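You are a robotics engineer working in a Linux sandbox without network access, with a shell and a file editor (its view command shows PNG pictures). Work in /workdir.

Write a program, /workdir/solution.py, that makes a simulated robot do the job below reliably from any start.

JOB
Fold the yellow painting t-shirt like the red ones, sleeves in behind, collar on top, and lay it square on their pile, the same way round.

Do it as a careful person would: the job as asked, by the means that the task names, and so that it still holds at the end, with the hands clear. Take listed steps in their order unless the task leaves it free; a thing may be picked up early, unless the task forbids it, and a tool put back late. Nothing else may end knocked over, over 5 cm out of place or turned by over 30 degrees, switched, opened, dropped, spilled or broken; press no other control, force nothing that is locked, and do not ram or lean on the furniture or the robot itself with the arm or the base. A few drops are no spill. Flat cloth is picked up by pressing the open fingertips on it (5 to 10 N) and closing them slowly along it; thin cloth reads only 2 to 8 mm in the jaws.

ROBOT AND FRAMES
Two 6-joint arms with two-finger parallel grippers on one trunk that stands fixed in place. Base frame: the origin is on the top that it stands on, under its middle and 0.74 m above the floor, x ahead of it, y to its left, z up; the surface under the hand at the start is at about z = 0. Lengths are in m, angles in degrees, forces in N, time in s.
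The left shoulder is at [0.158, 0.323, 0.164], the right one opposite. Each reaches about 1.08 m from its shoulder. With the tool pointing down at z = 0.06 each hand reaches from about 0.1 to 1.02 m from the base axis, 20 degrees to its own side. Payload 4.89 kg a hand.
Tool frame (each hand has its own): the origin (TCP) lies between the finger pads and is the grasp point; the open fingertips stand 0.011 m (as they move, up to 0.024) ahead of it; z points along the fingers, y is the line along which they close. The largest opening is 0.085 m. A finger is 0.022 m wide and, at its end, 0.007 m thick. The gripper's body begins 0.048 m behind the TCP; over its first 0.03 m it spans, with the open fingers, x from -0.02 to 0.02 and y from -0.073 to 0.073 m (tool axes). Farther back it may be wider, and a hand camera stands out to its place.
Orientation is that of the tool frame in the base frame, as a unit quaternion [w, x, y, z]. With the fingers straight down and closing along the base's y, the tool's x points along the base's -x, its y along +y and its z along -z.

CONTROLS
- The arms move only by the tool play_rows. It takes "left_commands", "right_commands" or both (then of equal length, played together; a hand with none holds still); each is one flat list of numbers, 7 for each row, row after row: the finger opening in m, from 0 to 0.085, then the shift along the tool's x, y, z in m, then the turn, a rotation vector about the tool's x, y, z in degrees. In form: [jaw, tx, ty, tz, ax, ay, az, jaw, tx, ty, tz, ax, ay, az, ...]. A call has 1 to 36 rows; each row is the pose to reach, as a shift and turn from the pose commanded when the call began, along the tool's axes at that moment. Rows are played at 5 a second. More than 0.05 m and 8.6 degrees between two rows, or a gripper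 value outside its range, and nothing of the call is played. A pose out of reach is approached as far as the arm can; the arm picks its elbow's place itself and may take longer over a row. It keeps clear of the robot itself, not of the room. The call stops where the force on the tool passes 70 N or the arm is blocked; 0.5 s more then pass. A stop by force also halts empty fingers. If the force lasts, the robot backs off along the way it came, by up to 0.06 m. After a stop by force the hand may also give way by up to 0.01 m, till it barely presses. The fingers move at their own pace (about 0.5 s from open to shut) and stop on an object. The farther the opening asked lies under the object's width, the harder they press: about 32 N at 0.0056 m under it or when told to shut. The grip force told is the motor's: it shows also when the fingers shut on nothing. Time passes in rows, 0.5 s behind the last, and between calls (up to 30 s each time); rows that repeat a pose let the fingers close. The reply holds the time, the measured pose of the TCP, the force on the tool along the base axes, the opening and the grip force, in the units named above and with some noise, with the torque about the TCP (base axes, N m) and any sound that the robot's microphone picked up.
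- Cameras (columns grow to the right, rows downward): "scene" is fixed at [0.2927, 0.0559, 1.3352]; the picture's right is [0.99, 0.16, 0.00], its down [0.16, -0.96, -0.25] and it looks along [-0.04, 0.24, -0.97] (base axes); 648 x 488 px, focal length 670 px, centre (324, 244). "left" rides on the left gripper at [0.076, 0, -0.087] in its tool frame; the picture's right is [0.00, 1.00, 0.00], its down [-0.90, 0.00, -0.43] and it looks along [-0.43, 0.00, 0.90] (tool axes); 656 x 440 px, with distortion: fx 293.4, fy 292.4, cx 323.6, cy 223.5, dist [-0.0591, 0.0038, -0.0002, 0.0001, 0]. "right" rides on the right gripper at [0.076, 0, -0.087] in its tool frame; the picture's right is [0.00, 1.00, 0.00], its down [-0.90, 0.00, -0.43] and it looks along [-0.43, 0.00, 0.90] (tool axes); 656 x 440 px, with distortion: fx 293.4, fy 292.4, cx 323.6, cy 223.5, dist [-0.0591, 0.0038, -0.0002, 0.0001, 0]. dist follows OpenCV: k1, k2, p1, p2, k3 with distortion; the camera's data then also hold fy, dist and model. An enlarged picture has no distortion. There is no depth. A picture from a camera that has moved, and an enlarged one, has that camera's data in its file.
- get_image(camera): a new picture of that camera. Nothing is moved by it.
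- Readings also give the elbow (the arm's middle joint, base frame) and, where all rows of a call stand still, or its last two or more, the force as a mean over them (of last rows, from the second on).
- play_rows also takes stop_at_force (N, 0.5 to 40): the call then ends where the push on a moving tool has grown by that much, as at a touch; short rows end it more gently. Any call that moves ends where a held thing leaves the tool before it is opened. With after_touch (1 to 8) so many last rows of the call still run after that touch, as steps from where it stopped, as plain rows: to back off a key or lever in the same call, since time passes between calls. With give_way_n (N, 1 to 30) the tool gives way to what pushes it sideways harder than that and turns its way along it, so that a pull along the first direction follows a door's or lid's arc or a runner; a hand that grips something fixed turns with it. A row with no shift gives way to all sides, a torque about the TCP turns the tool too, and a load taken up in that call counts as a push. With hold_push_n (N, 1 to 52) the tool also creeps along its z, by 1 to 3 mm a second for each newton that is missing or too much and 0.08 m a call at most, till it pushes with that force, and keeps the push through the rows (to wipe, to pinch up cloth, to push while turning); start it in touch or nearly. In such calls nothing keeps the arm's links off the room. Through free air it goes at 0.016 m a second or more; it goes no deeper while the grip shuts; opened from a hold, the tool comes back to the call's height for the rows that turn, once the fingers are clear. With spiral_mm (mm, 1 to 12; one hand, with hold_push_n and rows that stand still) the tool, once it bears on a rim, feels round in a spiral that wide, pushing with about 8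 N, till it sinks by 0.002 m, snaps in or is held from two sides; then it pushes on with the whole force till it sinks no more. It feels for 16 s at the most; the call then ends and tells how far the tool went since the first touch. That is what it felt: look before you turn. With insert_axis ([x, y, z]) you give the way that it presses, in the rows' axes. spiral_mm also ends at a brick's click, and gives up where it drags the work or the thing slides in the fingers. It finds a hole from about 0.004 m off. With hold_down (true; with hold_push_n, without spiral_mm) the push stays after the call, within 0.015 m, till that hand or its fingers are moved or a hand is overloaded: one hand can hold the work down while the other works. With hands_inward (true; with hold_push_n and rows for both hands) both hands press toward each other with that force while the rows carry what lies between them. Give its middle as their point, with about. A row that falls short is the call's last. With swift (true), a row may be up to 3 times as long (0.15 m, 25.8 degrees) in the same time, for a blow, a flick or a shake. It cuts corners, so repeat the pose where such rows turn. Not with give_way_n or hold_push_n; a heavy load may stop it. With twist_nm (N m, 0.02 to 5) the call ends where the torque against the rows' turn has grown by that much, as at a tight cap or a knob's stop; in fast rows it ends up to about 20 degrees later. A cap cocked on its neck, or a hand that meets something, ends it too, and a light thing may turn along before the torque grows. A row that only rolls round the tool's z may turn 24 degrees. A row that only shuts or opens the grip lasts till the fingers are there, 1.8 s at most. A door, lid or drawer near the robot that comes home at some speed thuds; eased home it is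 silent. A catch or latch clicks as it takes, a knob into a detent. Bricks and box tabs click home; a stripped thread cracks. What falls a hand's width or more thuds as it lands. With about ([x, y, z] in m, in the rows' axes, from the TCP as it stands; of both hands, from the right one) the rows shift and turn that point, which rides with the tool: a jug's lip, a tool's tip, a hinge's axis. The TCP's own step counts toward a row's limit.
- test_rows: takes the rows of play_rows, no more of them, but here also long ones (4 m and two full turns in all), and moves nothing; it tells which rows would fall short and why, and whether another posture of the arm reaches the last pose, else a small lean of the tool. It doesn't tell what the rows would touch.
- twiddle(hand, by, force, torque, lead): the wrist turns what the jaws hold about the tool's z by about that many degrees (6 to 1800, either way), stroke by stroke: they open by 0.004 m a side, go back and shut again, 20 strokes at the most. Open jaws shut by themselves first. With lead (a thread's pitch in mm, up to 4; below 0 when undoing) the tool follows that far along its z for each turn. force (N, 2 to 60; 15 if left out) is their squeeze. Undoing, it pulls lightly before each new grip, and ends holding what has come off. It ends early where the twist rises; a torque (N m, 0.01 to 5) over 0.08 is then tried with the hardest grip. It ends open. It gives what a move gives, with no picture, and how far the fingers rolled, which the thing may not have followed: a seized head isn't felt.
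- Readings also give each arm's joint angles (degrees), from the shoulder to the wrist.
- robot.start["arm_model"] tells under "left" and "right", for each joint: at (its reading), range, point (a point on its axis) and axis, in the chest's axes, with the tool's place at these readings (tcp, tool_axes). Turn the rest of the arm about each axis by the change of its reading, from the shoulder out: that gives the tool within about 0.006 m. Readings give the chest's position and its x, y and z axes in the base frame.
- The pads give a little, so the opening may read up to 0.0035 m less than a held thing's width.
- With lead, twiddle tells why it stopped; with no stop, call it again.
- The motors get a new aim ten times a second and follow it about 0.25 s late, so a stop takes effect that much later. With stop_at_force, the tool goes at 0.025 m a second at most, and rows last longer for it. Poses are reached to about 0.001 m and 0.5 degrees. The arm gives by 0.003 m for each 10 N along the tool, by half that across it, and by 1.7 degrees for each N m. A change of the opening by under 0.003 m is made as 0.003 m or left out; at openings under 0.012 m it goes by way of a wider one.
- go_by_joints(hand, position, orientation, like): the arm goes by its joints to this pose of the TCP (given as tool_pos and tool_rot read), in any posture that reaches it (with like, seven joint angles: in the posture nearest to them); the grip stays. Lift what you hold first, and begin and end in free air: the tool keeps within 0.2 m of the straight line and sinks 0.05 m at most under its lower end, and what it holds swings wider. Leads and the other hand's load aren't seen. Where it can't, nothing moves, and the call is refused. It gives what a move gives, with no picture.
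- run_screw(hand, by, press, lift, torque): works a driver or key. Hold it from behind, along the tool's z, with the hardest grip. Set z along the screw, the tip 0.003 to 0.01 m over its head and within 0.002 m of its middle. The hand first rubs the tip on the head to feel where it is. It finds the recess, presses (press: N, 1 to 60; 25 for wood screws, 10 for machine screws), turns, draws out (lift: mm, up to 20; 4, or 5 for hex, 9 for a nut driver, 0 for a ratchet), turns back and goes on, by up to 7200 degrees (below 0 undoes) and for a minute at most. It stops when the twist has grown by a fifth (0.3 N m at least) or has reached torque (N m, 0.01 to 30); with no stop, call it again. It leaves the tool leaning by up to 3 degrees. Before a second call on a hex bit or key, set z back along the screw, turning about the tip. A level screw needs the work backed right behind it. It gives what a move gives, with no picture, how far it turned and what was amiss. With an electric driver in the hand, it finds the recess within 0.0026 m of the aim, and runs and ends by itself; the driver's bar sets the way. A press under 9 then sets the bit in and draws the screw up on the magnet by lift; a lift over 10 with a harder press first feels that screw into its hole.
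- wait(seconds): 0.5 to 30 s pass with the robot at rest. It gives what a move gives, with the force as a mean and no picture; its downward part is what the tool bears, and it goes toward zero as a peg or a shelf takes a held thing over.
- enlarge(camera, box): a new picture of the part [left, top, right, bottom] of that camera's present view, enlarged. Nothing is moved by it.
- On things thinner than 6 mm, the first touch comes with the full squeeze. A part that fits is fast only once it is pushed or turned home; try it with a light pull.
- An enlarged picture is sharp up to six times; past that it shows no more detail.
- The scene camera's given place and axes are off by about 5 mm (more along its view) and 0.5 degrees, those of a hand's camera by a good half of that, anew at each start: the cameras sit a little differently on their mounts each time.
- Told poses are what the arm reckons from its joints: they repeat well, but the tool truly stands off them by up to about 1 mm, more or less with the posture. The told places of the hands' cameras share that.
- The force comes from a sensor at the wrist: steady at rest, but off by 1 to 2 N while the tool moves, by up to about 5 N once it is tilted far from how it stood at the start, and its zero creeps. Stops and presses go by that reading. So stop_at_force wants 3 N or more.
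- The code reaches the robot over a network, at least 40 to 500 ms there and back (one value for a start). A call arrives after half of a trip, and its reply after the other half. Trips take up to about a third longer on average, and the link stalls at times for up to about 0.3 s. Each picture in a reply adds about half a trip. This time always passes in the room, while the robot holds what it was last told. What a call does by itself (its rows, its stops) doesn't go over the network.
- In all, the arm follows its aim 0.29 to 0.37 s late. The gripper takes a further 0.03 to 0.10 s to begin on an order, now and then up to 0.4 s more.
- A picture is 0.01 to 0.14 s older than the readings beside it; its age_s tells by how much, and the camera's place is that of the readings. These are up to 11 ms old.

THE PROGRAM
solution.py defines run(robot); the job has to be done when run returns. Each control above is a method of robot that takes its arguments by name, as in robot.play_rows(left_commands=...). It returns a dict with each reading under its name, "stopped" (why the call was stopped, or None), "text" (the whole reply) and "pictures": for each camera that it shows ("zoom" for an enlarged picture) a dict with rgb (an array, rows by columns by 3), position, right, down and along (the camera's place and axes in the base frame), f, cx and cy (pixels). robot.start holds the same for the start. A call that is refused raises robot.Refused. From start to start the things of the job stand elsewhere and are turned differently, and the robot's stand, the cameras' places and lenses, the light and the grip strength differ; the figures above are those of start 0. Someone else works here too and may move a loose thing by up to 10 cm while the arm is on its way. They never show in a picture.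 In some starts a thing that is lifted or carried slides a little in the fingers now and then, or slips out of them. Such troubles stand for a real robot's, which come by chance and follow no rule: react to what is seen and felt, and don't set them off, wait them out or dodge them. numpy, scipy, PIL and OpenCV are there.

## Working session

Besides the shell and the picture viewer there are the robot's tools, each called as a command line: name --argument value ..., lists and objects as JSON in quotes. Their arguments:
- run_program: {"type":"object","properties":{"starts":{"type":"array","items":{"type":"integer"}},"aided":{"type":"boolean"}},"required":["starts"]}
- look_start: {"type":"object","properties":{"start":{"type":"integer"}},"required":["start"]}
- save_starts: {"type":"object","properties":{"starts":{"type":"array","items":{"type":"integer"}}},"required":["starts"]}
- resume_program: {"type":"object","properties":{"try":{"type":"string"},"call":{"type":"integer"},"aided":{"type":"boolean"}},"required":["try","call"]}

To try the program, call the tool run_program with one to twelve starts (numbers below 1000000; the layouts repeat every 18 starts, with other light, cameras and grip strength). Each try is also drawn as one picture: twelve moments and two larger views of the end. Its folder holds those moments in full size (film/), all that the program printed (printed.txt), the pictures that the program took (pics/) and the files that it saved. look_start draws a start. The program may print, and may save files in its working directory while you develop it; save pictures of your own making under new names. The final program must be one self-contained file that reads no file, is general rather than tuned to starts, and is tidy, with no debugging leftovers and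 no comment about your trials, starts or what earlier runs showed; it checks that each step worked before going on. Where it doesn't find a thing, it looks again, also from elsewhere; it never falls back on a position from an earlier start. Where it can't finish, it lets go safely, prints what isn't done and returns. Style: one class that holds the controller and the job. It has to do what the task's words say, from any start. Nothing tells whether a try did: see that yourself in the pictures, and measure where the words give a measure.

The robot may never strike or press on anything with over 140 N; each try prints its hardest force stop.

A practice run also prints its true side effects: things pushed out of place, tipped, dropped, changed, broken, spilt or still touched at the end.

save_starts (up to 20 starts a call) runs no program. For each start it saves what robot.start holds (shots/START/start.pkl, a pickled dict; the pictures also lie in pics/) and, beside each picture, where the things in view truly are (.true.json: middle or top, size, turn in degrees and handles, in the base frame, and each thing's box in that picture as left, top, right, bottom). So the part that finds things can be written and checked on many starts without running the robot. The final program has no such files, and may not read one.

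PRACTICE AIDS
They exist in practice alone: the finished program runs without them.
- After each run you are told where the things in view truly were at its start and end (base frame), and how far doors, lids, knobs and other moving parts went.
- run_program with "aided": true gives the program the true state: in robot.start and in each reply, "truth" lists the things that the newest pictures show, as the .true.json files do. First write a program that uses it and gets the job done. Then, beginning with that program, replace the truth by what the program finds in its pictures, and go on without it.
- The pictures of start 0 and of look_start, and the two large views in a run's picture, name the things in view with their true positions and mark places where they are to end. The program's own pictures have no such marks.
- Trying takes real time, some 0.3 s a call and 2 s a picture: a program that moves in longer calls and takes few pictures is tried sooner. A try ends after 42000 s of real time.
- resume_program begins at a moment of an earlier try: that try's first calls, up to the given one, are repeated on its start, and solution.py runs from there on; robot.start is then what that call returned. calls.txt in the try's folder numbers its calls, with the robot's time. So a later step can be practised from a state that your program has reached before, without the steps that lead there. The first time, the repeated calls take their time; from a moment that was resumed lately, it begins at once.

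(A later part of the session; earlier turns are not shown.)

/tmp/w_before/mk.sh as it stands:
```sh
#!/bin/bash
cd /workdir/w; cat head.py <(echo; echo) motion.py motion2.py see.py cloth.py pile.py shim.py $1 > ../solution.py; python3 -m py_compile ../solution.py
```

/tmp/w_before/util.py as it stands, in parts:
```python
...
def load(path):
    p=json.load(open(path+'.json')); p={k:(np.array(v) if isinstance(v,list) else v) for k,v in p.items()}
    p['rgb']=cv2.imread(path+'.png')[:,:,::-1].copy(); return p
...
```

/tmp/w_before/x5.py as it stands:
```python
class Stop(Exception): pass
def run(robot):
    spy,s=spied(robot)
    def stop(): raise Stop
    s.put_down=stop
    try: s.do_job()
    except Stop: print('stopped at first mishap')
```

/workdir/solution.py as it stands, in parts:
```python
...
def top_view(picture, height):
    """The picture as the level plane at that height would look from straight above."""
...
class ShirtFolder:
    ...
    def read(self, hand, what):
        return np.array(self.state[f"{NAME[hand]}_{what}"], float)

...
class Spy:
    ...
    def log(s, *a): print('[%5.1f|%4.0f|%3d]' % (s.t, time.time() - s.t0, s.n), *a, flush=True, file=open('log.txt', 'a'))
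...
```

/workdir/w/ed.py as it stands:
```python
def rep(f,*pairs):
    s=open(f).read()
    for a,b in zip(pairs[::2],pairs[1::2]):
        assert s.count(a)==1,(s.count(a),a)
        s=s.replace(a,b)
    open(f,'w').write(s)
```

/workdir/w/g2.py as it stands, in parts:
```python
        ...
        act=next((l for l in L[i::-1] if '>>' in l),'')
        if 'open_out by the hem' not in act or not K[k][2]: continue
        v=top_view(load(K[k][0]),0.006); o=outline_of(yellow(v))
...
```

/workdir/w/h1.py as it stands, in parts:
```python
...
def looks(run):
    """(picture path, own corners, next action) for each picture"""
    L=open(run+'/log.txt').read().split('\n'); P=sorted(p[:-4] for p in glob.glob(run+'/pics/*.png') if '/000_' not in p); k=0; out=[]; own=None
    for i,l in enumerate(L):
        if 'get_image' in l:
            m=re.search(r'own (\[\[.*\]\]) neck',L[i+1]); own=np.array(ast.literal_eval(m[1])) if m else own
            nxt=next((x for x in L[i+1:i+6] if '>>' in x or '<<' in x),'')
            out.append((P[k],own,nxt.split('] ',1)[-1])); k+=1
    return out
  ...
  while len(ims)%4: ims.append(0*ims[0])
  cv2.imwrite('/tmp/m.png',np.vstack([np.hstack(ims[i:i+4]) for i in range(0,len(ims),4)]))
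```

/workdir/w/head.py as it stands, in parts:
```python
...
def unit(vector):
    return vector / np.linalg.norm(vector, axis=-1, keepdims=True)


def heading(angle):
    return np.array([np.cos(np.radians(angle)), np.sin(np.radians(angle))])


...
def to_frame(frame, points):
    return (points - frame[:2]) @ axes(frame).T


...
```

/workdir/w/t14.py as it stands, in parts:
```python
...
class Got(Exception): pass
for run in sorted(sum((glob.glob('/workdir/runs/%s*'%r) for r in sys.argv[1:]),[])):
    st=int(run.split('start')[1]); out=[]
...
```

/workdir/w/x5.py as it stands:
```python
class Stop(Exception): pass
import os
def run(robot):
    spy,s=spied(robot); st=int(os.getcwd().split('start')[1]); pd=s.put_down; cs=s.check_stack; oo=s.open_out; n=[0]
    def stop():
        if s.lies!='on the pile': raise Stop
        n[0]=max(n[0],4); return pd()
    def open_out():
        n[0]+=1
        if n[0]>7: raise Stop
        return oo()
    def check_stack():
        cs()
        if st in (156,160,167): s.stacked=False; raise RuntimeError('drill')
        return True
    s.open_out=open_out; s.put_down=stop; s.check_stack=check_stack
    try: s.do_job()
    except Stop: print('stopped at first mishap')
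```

```bash
cd /workdir/w; cat > g10.py <<'E'
# the shirt right after lay_by_hem
from h1 import *
ims=[]
for run in sorted(sum((glob.glob('/workdir/runs/%s*'%r) for r in sys.argv[2:]),[])):
    try: K=looks(run)
    except Exception: continue
    L=open(run+'/log.txt').read().split('\n'); gi=[i for i,l in enumerate(L) if 'get_image' in l]
    for k,i in enumerate(gi):
        act=next((l for l in L[i::-1] if '>>' in l),'>> x').split('>> ')[1]
        if act!='open_out by the hem' or not K[k][2]: continue
        v=top_view(load(K[k][0]),0.006); im=np.clip(v,0,255).astype(np.uint8)[:,:,::-1]; st=int(run.split('start')[1])
        im=(im[110:380,315:585] if st%18 in (3,7,11) else im[60:330,315:585][::-1,::-1]).copy(); cv2.putText(im,run[14:17]+' %d (%d)'%(st,st%18),(2,262),0,0.45,(255,0,255),1); ims.append(im)
C=int(sys.argv[1])
while len(ims)%C: ims.append(0*ims[0])
cv2.imwrite('/tmp/m.png',np.vstack([np.hstack(ims[i:i+C]) for i in range(0,len(ims),C)]))
E
python3 g10.py 7 025 029 032 033; diff <(sed -n '/def lay_by_hem/,/by the hem/p' ../runs/029_start127/solution.py) <(sed -n '/def lay_by_hem/,/by the hem/p' ../solution.py)
```

```text
7c7
<         end, onward = (max(0.15, self.edge - 0.405), -X) if self.facing > 0 else (self.edge - 0.1, 0.4 * X)
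---
>         end, onward = (max(0.17, self.edge - 0.39), -X) if self.facing > 0 else (self.edge - 0.1, 0 * X)
```

View /tmp/m.png

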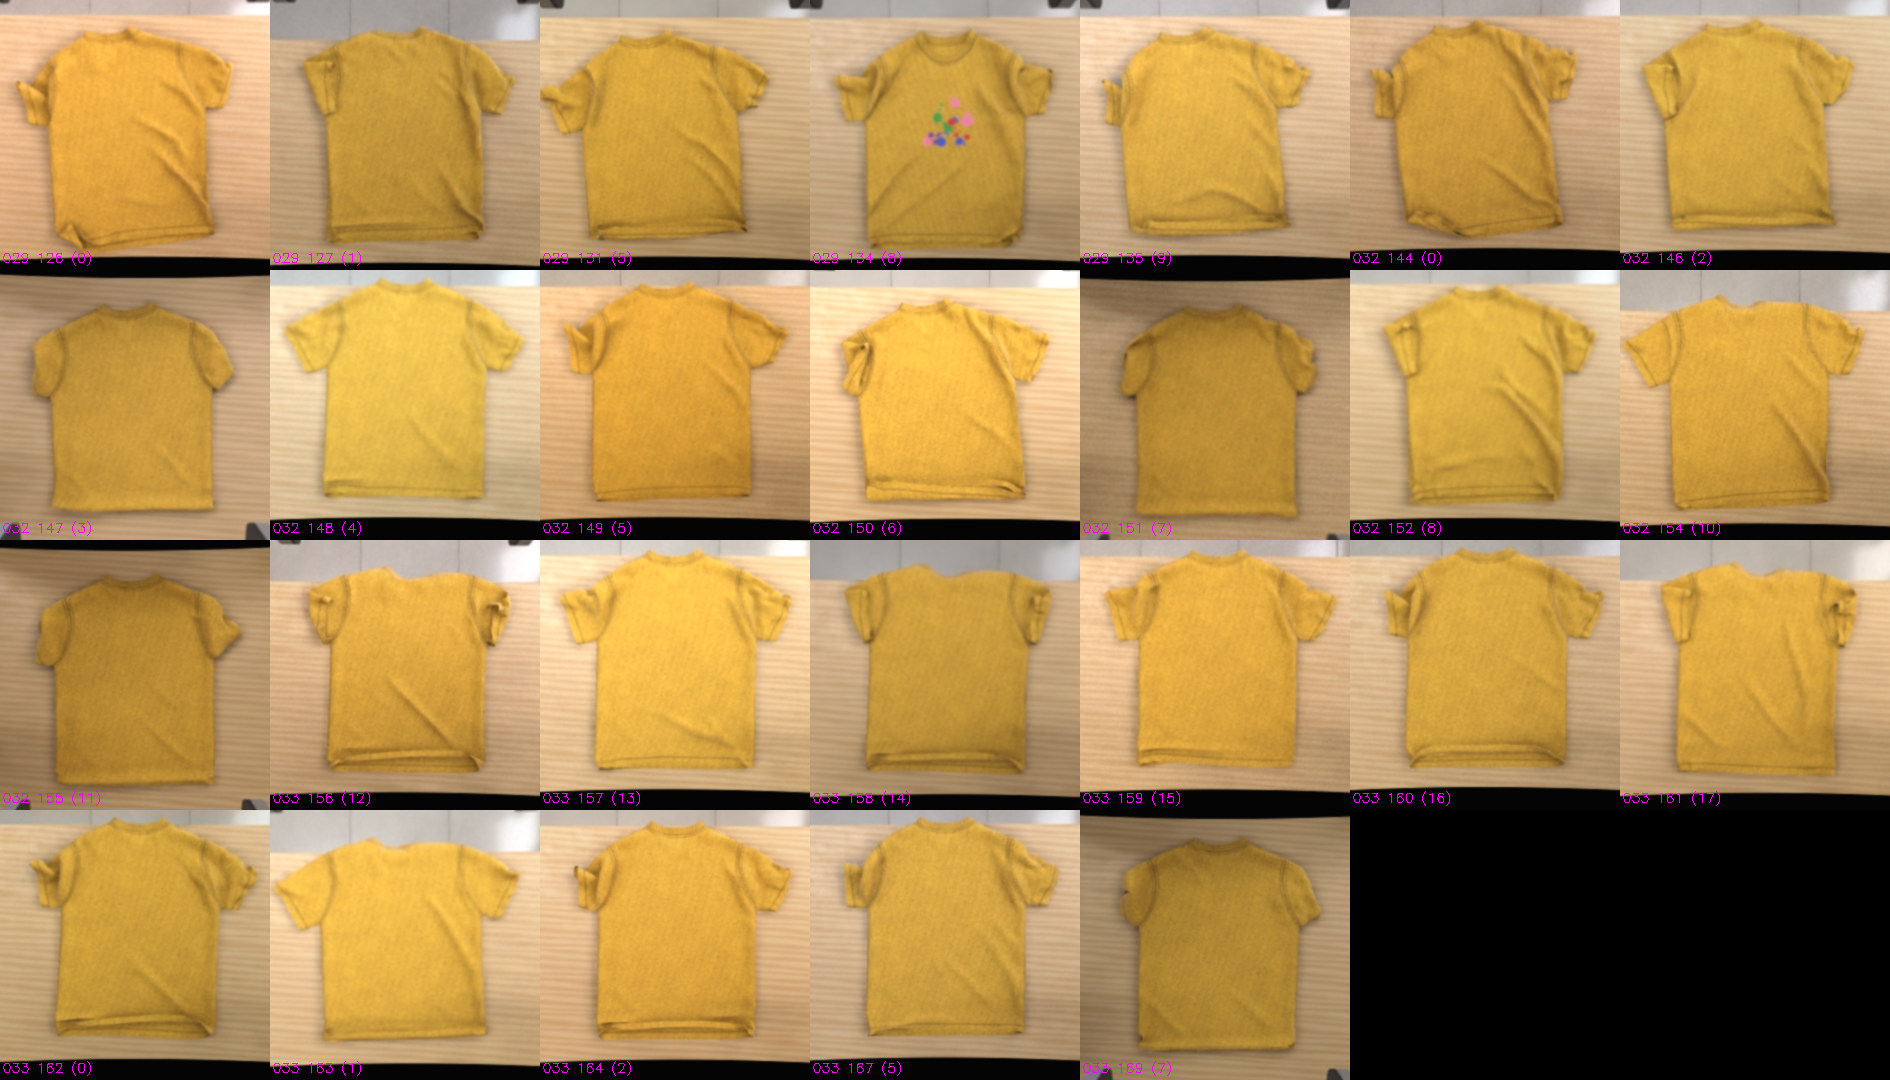

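```bash
cd /workdir/w; sed -n '/^def run/,$p' ../runs/031_start1/solution.py
```

```text
def running_turns(turns):
    """Rotation vectors for a series of turns, which run on past half a turn without a jump."""
    vectors = Rotation.from_matrix(turns).as_rotvec(degrees=True)
    for last, vector in zip(vectors, vectors[1:]):
        if np.linalg.norm(vector - last) > 180:
            vector -= 360 * unit(vector)
    return vectors


def arm_sizes(model, chest):
    """The base point and the link lengths of an arm, from the robot's own description."""
    point, axis = np.array(model["point"]), unit(np.array(model["axis"]) + 1e-12)
    across = unit(point[1] - point[0])
    return dict(base=point[0] + chest, shoulder=(point[1] - point[0]) @ across,
                upper=np.linalg.norm(np.cross(point[3] - point[1], across)),
                fore=np.linalg.norm(np.cross(point[4] - point[3], across)),
                offset=(point[5] - point[0]) @ across, wrist=abs((point[6] - point[5]) @ axis[5]),
                hand=abs((model["tcp"] - point[5]) @ axis[6]))


def top_view(picture, height):
    """The picture as the level plane at that height would look from straight above."""
    cells = np.indices(VIEW_CELLS).transpose(1, 2, 0) * CELL + VIEW_ORIGIN
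    rays = np.dstack([cells, np.full(VIEW_CELLS, height)]) - picture["position"]
    depth = np.maximum(rays @ picture["along"], 1e-3)
    u, v = rays @ picture["right"] / depth, rays @ picture["down"] / depth
    radius2 = np.minimum(u * u + v * v, 4)
    dist = picture.get("dist")
    k1, k2 = (0, 0) if dist is None else dist[:2]
    scale = 1 + radius2 * (k1 + radius2 * k2)
    column = picture["cx"] - 0.5 + picture["f"] * u * scale
    row = picture["cy"] - 0.5 + picture.get("fy", picture["f"]) * v * scale
    maps = [np.clip(m, -9, 9999).astype(np.float32) for m in (column, row)]
    view = cv2.remap(np.ascontiguousarray(picture["rgb"]), *maps, cv2.INTER_LINEAR)
    return cv2.GaussianBlur(view.astype(np.float32), (0, 0), 0.8) + 4


def yellow(view):
    red, green, blue = view.transpose(2, 0, 1)
    return (np.log(green / blue) > 0.58) & (red > green) & (green > 25)


def red(view):
    return (np.log(view[..., 0] / view[..., 1]) > 0.45) & ~yellow(view) & (view[..., 0] > 25)


def far_edge(views):
    """The x at which the wooden top ends ahead, where its warm colour drops along a whole line."""
    drops = 0
    for view in views:
        warmth, lit = np.log(view[..., 0] / view[..., 2]), view.min(axis=2) > 30
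        drops += np.clip(np.where(lit[:-4] & lit[4:], warmth[:-4] - warmth[4:], 0), 0, 0.3).sum(axis=1)
    x = VIEW_ORIGIN[0] + CELL * np.arange(2, VIEW_CELLS[0] - 2)
    return x[np.argmax(drops * (x > 0.45))]


def area(outline):
    return cv2.contourArea(outline.astype(np.float32))


def middle(outline):
    moments = cv2.moments((1000 * outline).astype(np.float32))
    return np.array([moments["m10"], moments["m01"]]) / moments["m00"] / 1000


def outline_of(mask, least=0.006):
    """The outline of the largest patch on the table, or None if none has the least area."""
    mask = cv2.morphologyEx(mask.astype(np.uint8), cv2.MORPH_CLOSE, np.ones((3, 3), np.uint8))
    contours = cv2.findContours(mask, cv2.RETR_EXTERNAL, cv2.CHAIN_APPROX_NONE)[0]
    outlines = [VIEW_ORIGIN + CELL * contour[:, 0, ::-1] for contour in contours]
    outlines = [o for o in outlines if area(o) > least and middle(o)[0] < 0.62]
    return max(outlines, key=area, default=None)


def inside(outline):
    """The cells of a top view that lie within the outline."""
    cells = np.round((outline - VIEW_ORIGIN) / CELL).astype(np.int32)[:, ::-1]
    return cv2.fillPoly(np.zeros(VIEW_CELLS, np.uint8), [cells], 1) > 0


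def sample(image, places):
    """The values of a top view at these places."""
    cells = np.round((places - VIEW_ORIGIN) / CELL).astype(int)
    return image[tuple(np.clip(cells, 0, np.subtract(VIEW_CELLS, 1)).T)]


def fit(shape, outline, frame):
    """The frame near the given one in which the shape lies best on the outline, and its gaps."""
    tree = cKDTree(outline)

    def gaps(trial):
        return tree.query(to_table(trial, shape))[0]

    for scale in (0.03, 0.006):
        frame = least_squares(gaps, frame, loss="cauchy", f_scale=scale, x_scale=[1, 1, 250]).x
    return frame, gaps(frame)


def extreme(outline, direction):
    return outline[np.argmax(outline @ direction)]


def around(outline, point, radius):
    """The places within the outline that lie within the radius of the point."""
    places = VIEW_ORIGIN + CELL * np.argwhere(inside(outline))
    return places[np.linalg.norm(places - point, axis=1) < radius]


def tips_of(outline):
    """The points at which the cloth sticks out, those with the least cloth about them first."""
    hull = cv2.convexHull(outline.astype(np.float32))[:, 0].astype(float)
    tips = []
    for tip in sorted(hull, key=lambda point: len(around(outline, point, 0.12))):
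        if all(np.linalg.norm(tip - other) > 0.05 for other in tips):
            tips.append(tip)
    return tips


def far_hem(outline):
    """The left and right corner of a hem that lies on the far side, or None if none lies so."""
    far = outline[outline[:, 0] > outline[:, 0].max() - 0.14]
    corners = np.array([extreme(far, (1, 0.6 * side)) + extreme(far, (1, 1.2 * side)) for side in SIDE]) / 2
    across = corners[LEFT] - corners[RIGHT]
    frame = np.array([*corners.mean(axis=0), bearing(across) + 90])
    half = np.linalg.norm(across) / 2
    shape = mirrored(((0, 0), (0, half), 8), ((0.015, half), (0.1, half), 5))
    gaps = cKDTree(outline).query(to_table(frame, shape))[0]
    return corners if 0.115 < half < 0.17 and gaps.mean() < 0.013 else None


def lopsidedness(outline, pair):
    """The mean gap between the outline and its image in the mirror that swaps the pair of points."""
    across = unit(pair[0] - pair[1])
    image = outline - 2 * np.outer((outline - pair.mean(axis=0)) @ across, across)
    return cKDTree(outline).query(image)[0].mean()


def collar_of(outline, direction):
    """The middle between the two tips of the collar, at the shirt's end in that direction."""
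    hull = cv2.approxPolyDP(cv2.convexHull(outline.astype(np.float32)), 0.003, True)[:, 0]
    sides = np.roll(hull, -1, axis=0) - hull
    return extreme((hull + sides / 2)[np.linalg.norm(sides, axis=1) > 0.07], direction)


def centre_line(outline, frame, offset):
    """The frame, turned to run through the collar and at the offset from the middle of the body."""
    along, across = to_frame(frame, outline).T
    marks = [to_frame(frame, collar_of(outline, axes(frame)[0]))]
    for level in np.linspace(0.05, 0.21, 8):
        row = across[np.abs(along - level) < 0.006]
        marks.append((level, (row.max() + row.min()) / 2 + offset))
    slope, start = np.polyfit(*np.transpose(marks), 1)
    return np.array([*to_table(frame, (0, start)), frame[2] + np.degrees(slope)])


def overhang(outline, frame):
    """How far the outline reaches past the four sides of a folded shirt in that frame."""
    local = to_frame(frame, outline)
    return np.array([-local.min(axis=0), local.max(axis=0)]) - [LENGTH / 2, WIDTH / 2]


def sticking_out(outline):
    """How far any narrow part of the outline stands out from its body."""
    core = distance_transform_edt(inside(outline)) * CELL > 0.02
    return sample(distance_transform_edt(~core), outline).max() * CELL - 0.02


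def painted(view, outline):
    """Whether the paint marks of the shirt's front show within the outline."""
    within = cv2.erode(inside(outline).astype(np.uint8), np.ones((9, 9), np.uint8)) > 0
    marks = (view[..., 2] > view[..., 1]) | (view[..., 1] > 1.1 * view[..., 0])
    return (within & marks & (view.max(axis=2) > 50)).sum() * CELL ** 2 > 0.0003


def swing(start, end, rise):
    """Poses along the arc on which an edge of the cloth is turned over."""
    start = shifted(start, jaw=0)
    return [shifted(start + share * (end - start), rise=rise * height)
            for share, height in ((0.08, 0.35), (0.28, 0.8), (0.5, 1), (0.72, 0.8), (0.92, 0.35), (1, 0))]


def together(paths):
    """The route on which each hand follows its own list of poses."""
    return [dict(zip(paths, poses)) for poses in zip(*paths.values())]


class ShirtFolder:
    """The controller of the two arms and the job that they do."""

    def __init__(self, robot):
        self.robot = robot
        self.state = robot.start
        self.arms = [arm_sizes(robot.start["arm_model"][name], robot.start["chest position"])
                     for name in NAME]
        self.at = np.array([self.measured(hand, easy_yaw(hand, 0), OPEN) for hand in HANDS])
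        self.holding = set()
        self.edge = far_edge(top_view(picture, 0) for picture in robot.start["pictures"].values())
        self.facing = 1 if self.edge < 0.65 else -1      # the way along x from the wall across the table
        self.lies = "heaped"      # how the shirt was last put down
        self.misses = 0
        self.shirt = WORK_SPOT    # where the shirt is looked for first
        self.pile = None          # the pile's frame as last seen
        self.home = None          # its frame before it was slid
        self.stacked = False

    # The arms

    @property
    def walls(self):
        """The least and the greatest x that the arms may reach."""
        return (self.edge - TABLE_DEPTH, np.inf) if self.facing > 0 else (-np.inf, self.edge)

    def read(self, hand, what):
        return np.array(self.state[f"{NAME[hand]}_{what}"], float)

    def measured(self, hand, yaw, jaw):
        """The pose that the hand reports, with its yaw counted near the given one."""
        turn = Rotation.from_quat(np.roll(self.read(hand, "tool_rot"), -1)).as_matrix()
        along = turn[:, 2]
        lean = -along[:2] * np.degrees(np.arccos(min(1, -along[2]))) / (np.hypot(*along[:2]) + 1e-9)
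        leaned = tool_frames(pose((0, 0), 0, 0, lean)[None])[1][0]
        yaw = nearest_turn(-bearing(leaned.T @ turn[:, 0]), yaw)
        return np.array([*(self.read(hand, "tool_pos") + TIP * along), yaw, *lean, jaw])

    def links(self, hand, poses):
        """The arm at these poses: its parts as rows of balls (x, y, z, radius), how far back its
        elbow stands, and whether its joints reach."""
        arm = self.arms[hand]
        tcp, turns = tool_frames(poses)
        along = turns[:, :, 2]
        wrist = tcp - arm["hand"] * along
        x, y = (wrist - arm["base"])[:, :2].T
        swing = np.arctan2(y, x) + SIDE[hand] * np.arcsin(np.minimum(1, arm["offset"] / np.hypot(x, y)))
        ahead = np.c_[np.cos(swing), np.sin(swing), 0 * swing]
        aside = np.c_[np.sin(swing), -np.cos(swing), 0 * swing]
        out, across = unit(np.cross(aside, along)), SIDE[hand] * aside
        bend = wrist - arm["wrist"] * out
        forward, up = ((bend - arm["base"]) * ahead).sum(1), (bend - arm["base"])[:, 2]
        span = np.hypot(forward, up)
        cosine = (arm["upper"] ** 2 + span ** 2 - arm["fore"] ** 2) / (2 * arm["upper"] * span)
        slope = (np.arctan2(up, forward) + np.arccos(np.clip(cosine, -1, 1)))[:, None]
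        base = arm["base"] + 0 * wrist
        elbow = base + arm["upper"] * (np.cos(slope) * ahead + np.sin(slope) * [0, 0, 1])
        shoulder, cuff = arm["shoulder"] * across, bend - arm["offset"] * across
        camera = tcp + turns @ CAMERA

        def balls(*parts):
            rows = [np.linspace(np.c_[a, radius + 0 * x], np.c_[b, radius + 0 * x], count, axis=1)
                    for a, b, radius, count in parts]
            return np.concatenate(rows, axis=1)

        roll = np.degrees(np.arctan2((np.cross(out, turns[:, :, 0]) * along).sum(1),
                                     -(out * turns[:, :, 0]).sum(1)))
        roll = nearest_turn(roll, poses[:, 3] - np.degrees(swing))
        return dict(
            root=balls((base * [1, 1, 0.3], base, 0.07, 3), (base + shoulder / 2, base + shoulder * 1.15, 0.06, 3),
                       (base + shoulder, elbow + shoulder, 0.05, 9)),
            arm=balls((elbow, elbow + shoulder, 0.06, 4), (elbow, cuff, 0.04, 9)),
            wrist=balls((cuff, bend, 0.045, 4), (bend, wrist, 0.045, 3)),
            hand=balls((wrist, tcp - 0.08 * along, 0.044, 5), (camera, camera, 0.025, 1),
                       (tcp - 0.04 * along, tcp, 0.02, 2)),
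            rear=np.minimum(elbow[:, 0] - 0.053 * across[:, 0], elbow[:, 0] + 0.207 * across[:, 0])
            - 0.06 * np.abs(ahead[:, 0]),
            reaches=(np.hypot(x, y) > arm["offset"] + 0.03) & (span > 0.125)
            & (span < arm["upper"] + arm["fore"] - 0.012) & (np.abs(roll) < 170))

    @staticmethod
    def gap(first, second):
        """The least distance between two sets of balls, for each row."""
        apart = np.linalg.norm(first[:, :, None, :3] - second[:, None, :, :3], axis=3)
        return (apart - first[:, :, None, 3] - second[:, None, :, 3]).min(axis=(1, 2))

    def room(self, rows, cloth=None):
        """The least room that the arms have in these rows: from each other, the trunk, the walls,
        the table and any hanging cloth. It is below zero where they cannot go."""
        arms = [self.links(hand, rows[:, hand]) for hand in HANDS]
        if not all(arm["reaches"].all() and arm["rear"].min() > self.walls[0] for arm in arms):
            return -1.0
        moving = [np.concatenate([arm["arm"], arm["wrist"], arm["hand"]], axis=1) for arm in arms]
        least = [self.gap(*moving) - 0.005]
        for hand, arm in enumerate(arms):
            x, y, z, radius = moving[hand].T
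            least += [np.hypot(x, y) - radius - 0.05, self.walls[1] - x - radius, z - radius + 0.02,
                      self.gap(arm["wrist"], arm["root"][:, 3:]) - 0.044, self.gap(arm["hand"], arm["root"]) - 0.04,
                      self.gap(moving[1 - hand], arm["root"]) - 0.035]
            if cloth is not None:
                least.append(self.gap(np.concatenate([arm["root"], arm["arm"], arm["wrist"]], axis=1), cloth))
        return min(part.min() for part in least)

    def keep_off_wall(self, rows, ease):
        """The rows with each hand leaning forward by as much as keeps its elbow off the wall."""
        rows, index = rows.copy(), np.arange(len(rows))
        for hand in HANDS:
            extra = np.zeros(len(rows))
            for _ in range(20):
                leaning = rows[:, hand] + np.outer(extra, np.eye(7)[4])
                too_far = self.links(hand, leaning)["rear"] < self.walls[0] + 0.002
                if not too_far.any():
                    break
                extra += 2.5 * too_far
            rows[:, hand, 4] += (extra - ease * np.abs(index[:, None] - index)).max(axis=1)
        return rows

    @staticmethod
    def subdivide(start, rows, shift, turn):
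        """Rows from start through the given ones, none farther than shift and turn from the last."""
        rows = np.array([start, *rows])
        tcp, turns = tool_frames(rows.reshape(-1, 7))
        tcp, turns = tcp.reshape(-1, 2, 3), turns.reshape(-1, 2, 3, 3)
        change = np.diff(rows, axis=0)
< truncated lines 311-804 >
...easy_yaw(hand, start[2] + face + turn) + frame[2] - start[2]
            return pose(place, height, yaw, -22 * heading(ahead), OPEN)

        near = LEFT if start[1] + goal[1] > 0 else RIGHT
        for hand, turn in itertools.product((near, 1 - near), (180, 0)):
            route = [pushing(hand, turn, start, 0.036, 0.088), pushing(hand, turn, start, 0.031, 0),
                     *(pushing(hand, turn, frame, 0.001, -0.004) for frame in frames),
                     pushing(hand, turn, frames[-1], 0.031, 0), pushing(hand, turn, frames[-1], 0.041, 0.088)]
            yield from self.alone(hand, route)

    def can_slide(self, start, goal):
        return any(map(self.within_reach, self.pushes(start, goal)))

    def places_for(self, pile):
        """Frames to which the pile might be slid, none farther aside than it, the nearest first."""
        frames = [np.array([x, pile[1] - np.sign(pile[1]) * inward, pile[2] + turn]) for x in np.arange(0.32, 0.54, 0.03)
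                  for inward in np.arange(0, 0.37, 0.04) for turn in range(-36, 37, 12)]
        return sorted((frame for frame in frames if self.clearance(frame) > 0),
                      key=lambda frame: np.linalg.norm((frame - pile) * [1, 1, 0.004]))

    def first_leg(self, start, goal):
        """Where to slide the pile first to get it to the goal in two pushes at most, or None."""
        if self.can_slide(start, goal):
            return goal
        return next((halt for halt in self.places_for(goal) if np.linalg.norm((halt - start)[:2]) > 0.04
                     and self.can_slide(halt, goal) and self.can_slide(start, halt)), None)

    def slide(self, goal):
        route = self.reach(self.pushes(self.pile, goal))
        if not route:
            raise RuntimeError("the arms find no way to slide the pile")
        self.play(route[1:2])
        self.play(route[2:-2], 0.02)
        self.play(route[-2:])
        self.pile = goal

    def layings(self, pile, span, margin):
        """Routes on which two hands, the span apart, hang the folded shirt over the collar end of
        the pile and lay it along it, with at least the margin of room. A style of leaning is the
        pitch of both hands, and how far the nearer and the farther one lean apart."""
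        onward, across = axes(pile) * [[1], [self.facing]]
        near = LEFT if pile[1] > 0 else RIGHT

        def step(along, height, style):
            pitch, splays = style[0], {near: style[1], 1 - near: style[2]}
            return {hand: pose(pile[:2] + (along - LENGTH / 2) * onward + SIDE[hand] * span / 2 * across,
                               PILE_HEIGHT + height, easy_yaw(hand, bearing(-SIDE[hand] * across)),
                               pitch * onward + splays[hand] * SIDE[hand] * across) for hand in HANDS}

        def fits(along, height, style):
            cloth = np.array([[[*to_table(pile, (share * along - LENGTH / 2, aside)),
                                PILE_HEIGHT + 0.015 + share * height, 0.03]
                               for share in np.linspace(0, 1, 6) for aside in np.linspace(-0.08, 0.08, 5)]])
            return self.room(np.array([list(step(along, height, style).values())]), cloth) >= margin

        def styles(pitches, *places):
            every = (np.array([pitch, *splays]) for splays in ((5, 5), (-5, 20), (-18, 38)) for pitch in pitches)
            return list(itertools.islice((s for s in every if all(fits(*place, s) for place in places)), 3))

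        lasts = styles((10, 0, 25, -10, 45), (0.203, 0.016), (0.253, 0.066))
        firsts = lasts and styles((20, 35, 0, 50, -20, -35), (0, 0.235), (0.005, 0.19))
        for first, last in itertools.product(firsts, lasts):
            route = [step(along, height, first + share * (last - first)) for along, height, share in (
                (0, 0.235, 0), (0.005, 0.19, 0), (0.1, 0.1, 0.45), (0.185, 0.035, 0.9), (0.203, 0.016, 1))]
            beside = {hand: shifted(p, 0.05 * X - 0.12 * SIDE[near] * Y, 0.015) for hand, p in route[0].items()}
            route = [beside, *route, *self.stroke(route[-1], onward)]
            if self.within_reach(route):
                yield route

    def fetch_pile(self):
        """Slide the pile to where both hands can work over it. True once it stands there."""
        self.find_pile(self.pile[:2])
        if any(self.layings(self.pile, 0.14, 0.005)):
            return True
        home = self.pile if self.home is None else self.home
        goals = [goal for goal in self.places_for(self.pile)
                 if self.can_slide(self.pile, goal) and any(self.layings(goal, 0.14, 0.012))]
        goal = next(itertools.chain((goal for goal in goals if self.can_slide(goal, home)),
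                                    (goal for goal in goals if self.first_leg(goal, home) is not None)), None)
        if goal is None:
            raise RuntimeError("the pile stands where two hands cannot lay the shirt on it")
        self.home = home
        self.slide(goal)
        return False

    def return_pile(self):
        """Slide the pile back toward where it stood. True once it is there."""
        if self.home is None:
            return True
        if self.stacked:
            self.pile = self.top_shirt()[2]
        else:
            self.find_pile(self.pile[:2])
        if np.linalg.norm((self.pile - self.home)[:2]) < 0.025 and abs(nearest_turn(self.pile[2] - self.home[2], 0)) < 12:
            return True
        goal = self.first_leg(self.pile, self.home)
        if goal is None:
            raise RuntimeError("the arms find no way to slide the pile back")
        self.slide(goal)
        return False

    def pile_moved(self):
        """Whether a hand's camera shows red well outside the place where the pile was last seen."""
        outlines = [outline_of(red(top_view(self.picture(name), 0.025)), 0.002) for name in NAME]
        return any(overhang(outline, self.pile).max() > 0.02 for outline in outlines if outline is not None)

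    def edge_grips(self, frame, outline, inset, splay, jaw):
        """Grips near both ends of the edge from which the frame points into the cloth."""
        along, across = to_frame(frame, outline).T
        grips = {}
        for hand in HANDS:
            side = SIDE[hand] * self.facing
            place = (side * across)[np.abs(along - 0.03) < 0.012].max() - inset
            edge = along[np.abs(side * across - place) < 0.006].min()
            outward = side * axes(frame)[1]
            grips[hand] = pose(to_table(frame, (edge + jaw / 2 - 0.015, side * place)), 0,
                               easy_yaw(hand, bearing(-outward)), splay * outward, jaw)
        return grips

    def stack(self):
        """Lift the folded shirt by its fold and lay it, turned over, on the pile."""
        if not self.fetch_pile():
            return False
        outline = self.find_shirt(0.17, 0.012)[1]
        frame, gaps = fit(PILE_SHAPE, outline, np.array([*middle(outline), bearing(-self.facing * X)]))
        excess = overhang(outline, frame).sum(axis=0) + [0.008, 0.003]
        if gaps.mean() > 0.014 or np.abs(excess).max() > 0.024 or sticking_out(outline) > 0.015:
            raise RuntimeError("the shirt is not folded neatly")
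        frame = np.array([*to_table(frame, (LENGTH / 2, 0)), frame[2] + 180])
        inward = axes(frame)[0]

        def routes():
            for splay in (0, 8, 16):
                grips = self.edge_grips(frame, outline, 0.022, splay, 0.047)
                lift = [{hand: shifted(grip, by * inward, rise, lean * inward, 0) for hand, grip in grips.items()}
                        for by, rise, lean in ((0.03, 0.07, 0), (0.1, 0.16, 0), (0.14, 0.29, 20))]
                for laying in self.layings(self.pile, np.linalg.norm((grips[LEFT] - grips[RIGHT])[:2]), 0):
                    yield [grips, *lift, *laying]

        route = self.take(routes(), outline, [0.009 * inward] * 2, "carry the shirt to the pile")
        if not route:
            return False
        self.play([*route[:5], *[route[4]] * 3])
        if self.pile_moved():
            back = {hand: shifted(lifted, -0.02 * inward, -0.05) for hand, lifted in route[0].items()}
            self.play([*route[3::-1], back])
            self.release(self.stroke(back, -inward))
            return False
        self.play(route[5:9], 0.025)
        self.release(route[9:])
        return True

    def top_shirt(self):
        """The view, the outline and the frame of the yellow shirt on the pile."""
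        self.shirt = self.pile[:2]
        view, outline = self.find_shirt(0.17, PILE_HEIGHT + 0.012)
        return view, outline, fit(PILE_SHAPE, outline, np.array([*middle(outline), self.pile[2]]))[0]

    def check_stack(self):
        """Make sure that the shirt lies face up and square on the pile."""
        view, outline, _ = self.top_shirt()
        sides, with_pile = (overhang(o, self.pile) for o in (outline, outline_of(yellow(view) | red(view))))
        if np.abs([*sides, sides.sum(axis=0), *with_pile]).max() > 0.024 or not painted(view, outline):
            raise RuntimeError("the shirt does not lie square on the pile")
        self.stacked = True
        return True

    # The job

    def survey(self):
        """Find the pile and the shirt. The collars on the pile point to the wall."""
        scene = self.picture("scene")
        pile, shirt = (outline_of(colour(top_view(scene, 0.03)), 0.003) for colour in (red, yellow))
        self.shirt = WORK_SPOT if shirt is None else middle(shirt)
        self.find_pile(WORK_SPOT if pile is None else middle(pile))
        self.facing = 1 if heading(self.pile[2])[0] > 0 else -1
        return True

    def put_down(self):
        """After a mishap, lay what a hand still holds out on the table, and open both hands."""
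        held = [hand for hand in self.holding if self.has_cloth(hand)]
        self.lies = "askew" if self.lies in ("by the hem", "askew") else "heaped"
        self.holding = set(held[:1])
        for hand in self.holding:
            self.play([{1 - hand: shifted(self.at[1 - hand], jaw=0.045)}] * 3)
            routes = (route for turn in (0, 180) for route in self.alone(hand, self.trailing(hand, self.at[hand, 3], turn)))
            route = self.reach(routes)
            if route:
                return self.lay_out(route)
        return self.let_go()

    def clear_hands(self):
        return self.reach([{LEFT: left, RIGHT: right}] for left, right in zip(*map(self.parking_places, HANDS)))

    def carry_out(self, steps, moves):
        """Repeat each step till it reports success; after a mishap begin again with the first.
        True if all steps were done within so many moves."""
        done, mishap = 0, False
        for move in range(moves + 2):
            try:
                if mishap:
                    self.put_down()
                mishap = False
                if done == len(steps) or move >= moves:
                    break
                done += bool(steps[done]())
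            except RuntimeError as trouble:
                print(f"Starting over: {trouble}.")
                done, mishap = 0, True
        return done == len(steps)

    def do_job(self):
        if self.carry_out([self.survey], 3):
            self.carry_out([self.open_out, lambda: self.fold_side(1), lambda: self.fold_side(-1), self.fold_up,
                            self.stack, self.check_stack], MOVES)
        if not self.stacked:
            print("Not done: the yellow shirt does not lie folded on the pile.")
        if not self.carry_out([self.return_pile], 5):
            print("Not done: the pile is not back in its place.")
        self.carry_out([self.clear_hands], 2)


# ---------------------------------------------------------------- development only
import pickle, time, traceback
np.set_printoptions(suppress=True, precision=3, linewidth=200)
class Spy:
    def __init__(s, robot):
        s.r = robot; s.Refused = robot.Refused; s.start = dict(robot.start); s.t0 = time.time(); s.t = s.start['t']; s.truth = s.start.get('truth'); s.n = 0; s.seen = {}
        if 'arm_model' not in s.start: s.start['arm_model'] = pickle.load(open('/workdir/shots/0/start.pkl', 'rb'))['arm_model']
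    def log(s, *a): print('[%5.1f|%4.0f|%3d]' % (s.t, time.time() - s.t0, s.n), *a, flush=True, file=open('log.txt', 'a'))
    def once(s, key, text):
        if s.seen.get(key) != text: s.log('   ', key, text)
        s.seen[key] = text
    def show(s):
        for t in s.truth or []:
            if 'paint' in t['name']: s.once('own', f"{t['own_corners']} neck {t['neck']} open {t['lies_open']} top {t['top_z']}"); s.once('corners', t.get('corners'))
            if 'red t' in t['name']: s.once('red%d' % (t['centre'][2] > 0.02), f"{t['centre']} {t['yaw'] - 90}")
    def __getattr__(s, name):
        def call(**k):
            r = getattr(s.r, name)(**k); s.n += 1; s.t = r.get('t', s.t); s.truth = r.get('truth', s.truth)
            if name == 'play_rows':
                n = len(next(iter(k.values()))) // 7
                s.log('rows', n, *[f"{h[0]}{np.round(r[h+'_tool_pos'],3)} F{r[h+'_wrist_force']} w{r[h+'_width']}" for h in NAME if h + '_commands' in k], (r['stopped'] or '')[:150], ' '.join(l[:150] for l in r['text'].split('\n') if 'short' in l or 'sound' in l))
            elif name == 'test_rows':
                if 'short' in r['text']: s.log('test', r['text'][:130].replace('\n', ' '))
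            else:
                s.log(name, k.get('camera', ''))
                if name == 'get_image': s.show()
            return r
        return call
def spied(robot):
    spy = Spy(robot); s = ShirtFolder(spy); s.variant = (0.014, 0.047, 0.012)
    def wrap(name, result=True):
        f = getattr(s, name)
        def g(*a, **k):
            if not result: spy.log('>>', name, s.lies)
            if name == 'check_stack': spy.log('   pile', s.pile)
            try: r = f(*a, **k)
            except RuntimeError as e: spy.log('!!', name, e); raise
            if result: spy.log('<<', name, r if name != 'find_pile' else s.pile)
            return r
        setattr(s, name, g)
    for n in 'open_out trail spread lay_by_hem fold_side fold_up fetch_pile slide stack check_stack return_pile put_down'.split(): wrap(n, False)
    for n in 'pile_moved still_there pinch stretch shirt_frame find_pile'.split(): wrap(n)
    return spy, s
def run(robot):
    spy,s=spied(robot)
    for h in HANDS:
        s.reach(s.alone(h,[pose((0.25,SIDE[h]*0.07),0.13,-90*SIDE[h],jaw=0.047)]))
        for z,pitch in ((0,0),(0,6),(0.13,0),(0.13,15)):
            out=[]
            for y in (0.02,0.05,0.08,0.11):
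                lo,hi=0.03,0.16; P=lambda x:pose((x,SIDE[h]*y),z,-90*SIDE[h],(pitch,0),jaw=0.047)
                for _ in range(5):
                    m=(lo+hi)/2
                    if s.allowed([{h:P(0.2)},{h:P(m)}]): hi=m
                    else: lo=m
                out.append('%.3f'%hi)
            print(NAME[h],z,pitch,*out,file=open('res.txt','a'))
```

```bash
cd /workdir/w; python3 - <<'E'
from ed import rep
rep('cloth.py','max(0.17, self.edge - 0.39)','max(0.14, self.edge - 0.39)')
E
./mk.sh x5.py; sed -n '/>> stack/,/put_down/p' ../runs/033_start159/log.txt | grep -v -E 'corners|red0' | cut -c1-190 | head -40; ls ../runs/033_start159/pics/*.png | tail -14 | xargs -n1 basename | tr '\n' ' '; ls ../runs/033_start159/film | tr '\n' ' '
```

```text
[222.1|4838|101] >> stack by the hem
[226.2|4844|103] rows 15 l[ 0.51  -0.009  0.305] F[0.8, -0.2, -0.3] w0.0852 r[ 0.419 -0.42   0.225] F[-0.6, 0.4, 0.3] w0.0304  
[226.2|4844|104] get_image left
[226.2|4844|104]     own [[0.551, -0.052, 0.01], [0.53, 0.004, 0.004], [0.483, -0.033, 0.018], [0.466, 0.049, 0.015]] neck [0.557, -0.001, 0.002] open 0.25 top 0.037
[226.2|4845|104] >> fetch_pile by the hem
[230.5|4847|106] rows 15 l[0.424 0.601 0.304] F[0.0, -0.7, -0.3] w0.0852  
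[230.5|4848|107] get_image left
[230.5|4848|107] << find_pile [ 0.367  0.602 33.353]
[230.5|4852|107] >> slide by the hem
[238.9|4857|109] rows 17 l[0.309 0.731 0.111] F[-0.6, -0.1, 1.5] w0.0852  
[240.1|4858|110] rows 2 l[0.312 0.727 0.022] F[-1.1, -0.3, 1.2] w0.0852  
[242.9|4862|111] rows 10 l[0.363 0.587 0.018] F[-0.7, 0.1, 1.2] w0.0852  
[244.3|4863|112] rows 3 l[0.349 0.625 0.111] F[-0.3, -0.6, 0.5] w0.0852  
[244.3|4863|112] >> fetch_pile by the hem
[248.8|4866|114] rows 17 l[0.438 0.481 0.304] F[-0.4, -0.2, 0.6] w0.0852 r[ 0.419 -0.42   0.225] F[-0.4, 0.6, 0.0] w0.0304  
[248.8|4867|115] get_image left
[248.8|4867|115]     red1 [0.393, 0.489, 0.031] 24.0
[248.8|4867|115] << find_pile [ 0.39   0.485 24.999]
[253.3|4871|117] rows 14 l[0.356 0.054 0.104] F[-0.3, -0.2, 0.4] w0.0472 r[ 0.358 -0.082  0.105] F[0.0, -0.5, 0.4] w0.0472  
[253.3|4871|118] get_image left
[253.3|4871|118] << still_there True
[254.6|4872|119] rows 1 l[0.356 0.054 0.065] F[0.5, 0.4, 0.5] w0.0472 r[ 0.358 -0.082  0.064] F[-0.6, -0.1, 0.5] w0.0472  
[257.1|4919|120] rows 4 l[0.358 0.054 0.027] F[1.4, 1.2, 12.2] w0.0484 r[ 0.36  -0.082  0.028] F[1.1, -0.1, 11.0] w0.0488  
[259.5|5007|121] rows 7 l[0.365 0.054 0.031] F[-1.5, -0.9, 13.7] w0.0076 r[ 0.367 -0.081  0.031] F[-4.4, 0.3, 14.9] w0.0076  
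[259.5|5007|121] << pinch True
[264.8|5157|122] rows 22 l[0.268 0.494 0.299] F[1.6, -2.0, -0.2] w0.0068 r[0.327 0.365 0.294] F[-3.2, 2.3, 0.2] w0.006  
[264.8|5165|123] get_image left
[264.8|5165|123]     own [[0.306, 0.378, 0.103], [0.269, 0.496, 0.1], [0.289, 0.43, 0.121], [0.264, 0.476, 0.154]] neck [0.258, 0.451, 0.079] open 0.1 top 0.299
[264.8|5178|124] get_image right
[264.8|5178|124]     own [[0.309, 0.381, 0.103], [0.275, 0.499, 0.101], [0.294, 0.432, 0.121], [0.268, 0.478, 0.154]] neck [0.266, 0.455, 0.079] open 0.1 top 0.299
[264.8|5178|124] << pile_moved False
[269.2|5370|125] rows 15 l[0.435 0.571 0.081] F[-0.1, -1.1, 2.6] w0.0068 r[0.496 0.442 0.078] F[-3.7, 1.2, 2.3] w0.0052  
[271.3|5458|126] rows 6 l[0.48  0.592 0.131] F[0.1, 0.3, -1.0] w0.03 r[0.541 0.464 0.126] F[-1.4, 0.5, -0.5] w0.0304  
[271.3|5458|126] >> check_stack on the pile
[271.3|5458|126]    pile [ 0.39   0.485 24.999]
[276.5|5466|128] rows 21 l[0.447 0.485 0.305] F[0.6, -0.3, -0.4] w0.0852 r[ 0.419 -0.42   0.225] F[-0.5, 0.7, -0.4] w0.0304  
[276.5|5467|129] get_image left
[276.5|5467|129]     own [[0.358, 0.385, 0.055], [0.307, 0.513, 0.046], [0.34, 0.446, 0.054], [0.347, 0.51, 0.057]] neck [0.281, 0.465, 0.043] open 0.3 top 0.073
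[276.5|5467|129] !! check_stack the shirt does not lie square on the pile
[276.5|5467|129] >> put_down on the pile
105_left.png 114_left.png 117_left.png 127_left.png 130_left.png 140_left.png 143_left.png 149_left.png 150_right.png 155_left.png 160_left.png 168_left.png 172_left.png 175_left.png 00_0s.png 01_13s.png 02_32s.png 03_62s.png 04_81s.png 05_119s.png 06_145s.png 07_177s.png 08_211s.png 09_235s.png 10_279s.png 11_316s.png 
```

```bash
cd /workdir/w; cat > g11.py <<'E'
# stack: neck offsets, table -> hanging -> pile
from h1 import *
for run in sorted(sum((glob.glob('/workdir/runs/%s*'%r) for r in sys.argv[1:]),[])):
    L=open(run+'/log.txt').read().split('\n')
    for i,l in enumerate(L):
        if '   pile [' not in l: continue
        pile=np.array(list(map(float,re.findall(r' pile \[(.*)\]',l)[0].split())))
        def own(l): m=re.search(r'own (\[\[.*\]\]) neck (\[.*?\])',l); return np.vstack([ast.literal_eval(m[1]),ast.literal_eval(m[2])])
        B=[own(x) for x in L[i::-1] if ' own ' in x]; A=own(next(x for x in L[i:] if ' own ' in x))
        j=next(k for k in range(i,0,-1) if 'pinch True' in L[k]); T=own(next(x for x in L[j::-1] if ' own ' in x))
        g=np.array([list(map(float,m.split())) for m in re.findall(r'[lr]\[([-\d. ]*)\] F',L[j-1])])[:,:2]; w=re.findall(r' w([\d.]+)',L[j-1])+re.findall(r' w([\d.]+)',L[i-3])
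        ac=unit(g[0]-g[1]); f=np.sign(heading(pile[2])[0])
        a=to_frame(pile,A[:,:2]); h=to_frame(pile,(B[0]+B[1])[:,:2]/2)
        print(run[14:17],run.split('start')[1],'pile',pile[1].round(2),round(pile[2]),'| neck across: table %3d hang %3d pile %3d'%(1000*f*(T[4,:2]-g.mean(0))@ac,1000*h[4,1],1000*a[4,1]),'| along %4d z %d hangz %d'%(1000*a[4,0],1000*A[4,2],1000*B[0][4,2]),'span %.3f'%np.linalg.norm(g[0]-g[1]),*[round(1000*float(x),1) for x in w])
E
python3 g11.py 032 033; python3 - <<'E'
import cv2,numpy as np
r='/workdir/runs/033_start159/pics/'
I=[cv2.imread(r+n+'.png') for n in ('127_left','149_left','150_right','155_left')]
cv2.imwrite('/tmp/m.png',np.vstack([np.hstack(I[:2]),np.hstack(I[2:])]))
E
```

```text
032 144 pile 0.39 359 | neck across: table  -5 hang   3 pile  -1 | along  -91 z 43 hangz 93 span 0.134 7.9 7.2 7.2 6.7
032 147 pile -0.39 159 | neck across: table  -2 hang  12 pile  13 | along  -86 z 54 hangz 93 span 0.123 6.9 7.9 5.0 6.9
032 148 pile 0.47 3 | neck across: table   2 hang   5 pile  -3 | along  -81 z 52 hangz 93 span 0.124 8.4 6.8 7.6 6.8
032 150 pile 0.48 25 | neck across: table   9 hang  18 pile  23 | along  -97 z 44 hangz 87 span 0.134 6.7 3.6 6.4 2.8
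032 151 pile -0.35 223 | neck across: table  10 hang   4 pile   3 | along  -72 z 55 hangz 101 span 0.118 7.1 6.5 6.8 4.8
032 155 pile -0.37 219 | neck across: table   6 hang  12 pile  14 | along  -88 z 47 hangz 86 span 0.123 7.6 8.4 4.9 7.2
033 156 pile 0.45 344 | neck across: table  18 hang  28 pile  21 | along -117 z 24 hangz 61 span 0.132 7.2 8.0 6.8 6.8
033 157 pile 0.46 21 | neck across: table  -3 hang   6 pile   1 | along -114 z 35 hangz 77 span 0.130 8.4 8.0 6.3 5.3
033 158 pile 0.47 26 | neck across: table  28 hang  17 pile  17 | along -120 z 29 hangz 56 span 0.127 7.2 8.5 6.4 7.2
033 159 pile 0.48 25 | neck across: table   9 hang  25 pile  27 | along -107 z 43 hangz 79 span 0.135 7.6 7.6 6.8 5.2
033 160 pile 0.45 340 | neck across: table   2 hang   1 pile   1 | along -116 z 28 hangz 70 span 0.136 7.2 7.2 5.6 6.0
033 161 pile 0.46 3 | neck across: table  27 hang  29 pile  25 | along -116 z 27 hangz 64 span 0.140 8.1 8.1 7.3 6.5
033 162 pile 0.44 357 | neck across: table -12 hang  -7 pile -10 | along -110 z 42 hangz 84 span 0.130 7.8 8.5 5.9 7.0
033 164 pile 0.48 24 | neck across: table -16 hang -13 pile -19 | along  -99 z 43 hangz 82 span 0.124 8.0 7.6 6.4 6.4
033 167 pile 0.38 6 | neck across: table  -8 hang -13 pile  -6 | along -106 z 43 hangz 88 span 0.131 8.0 7.6 6.8 6.4
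033 169 pile -0.35 226 | neck across: table   8 hang  -1 pile   1 | along -106 z 43 hangz 76 span 0.122 7.5 8.7 7.2 6.1
```

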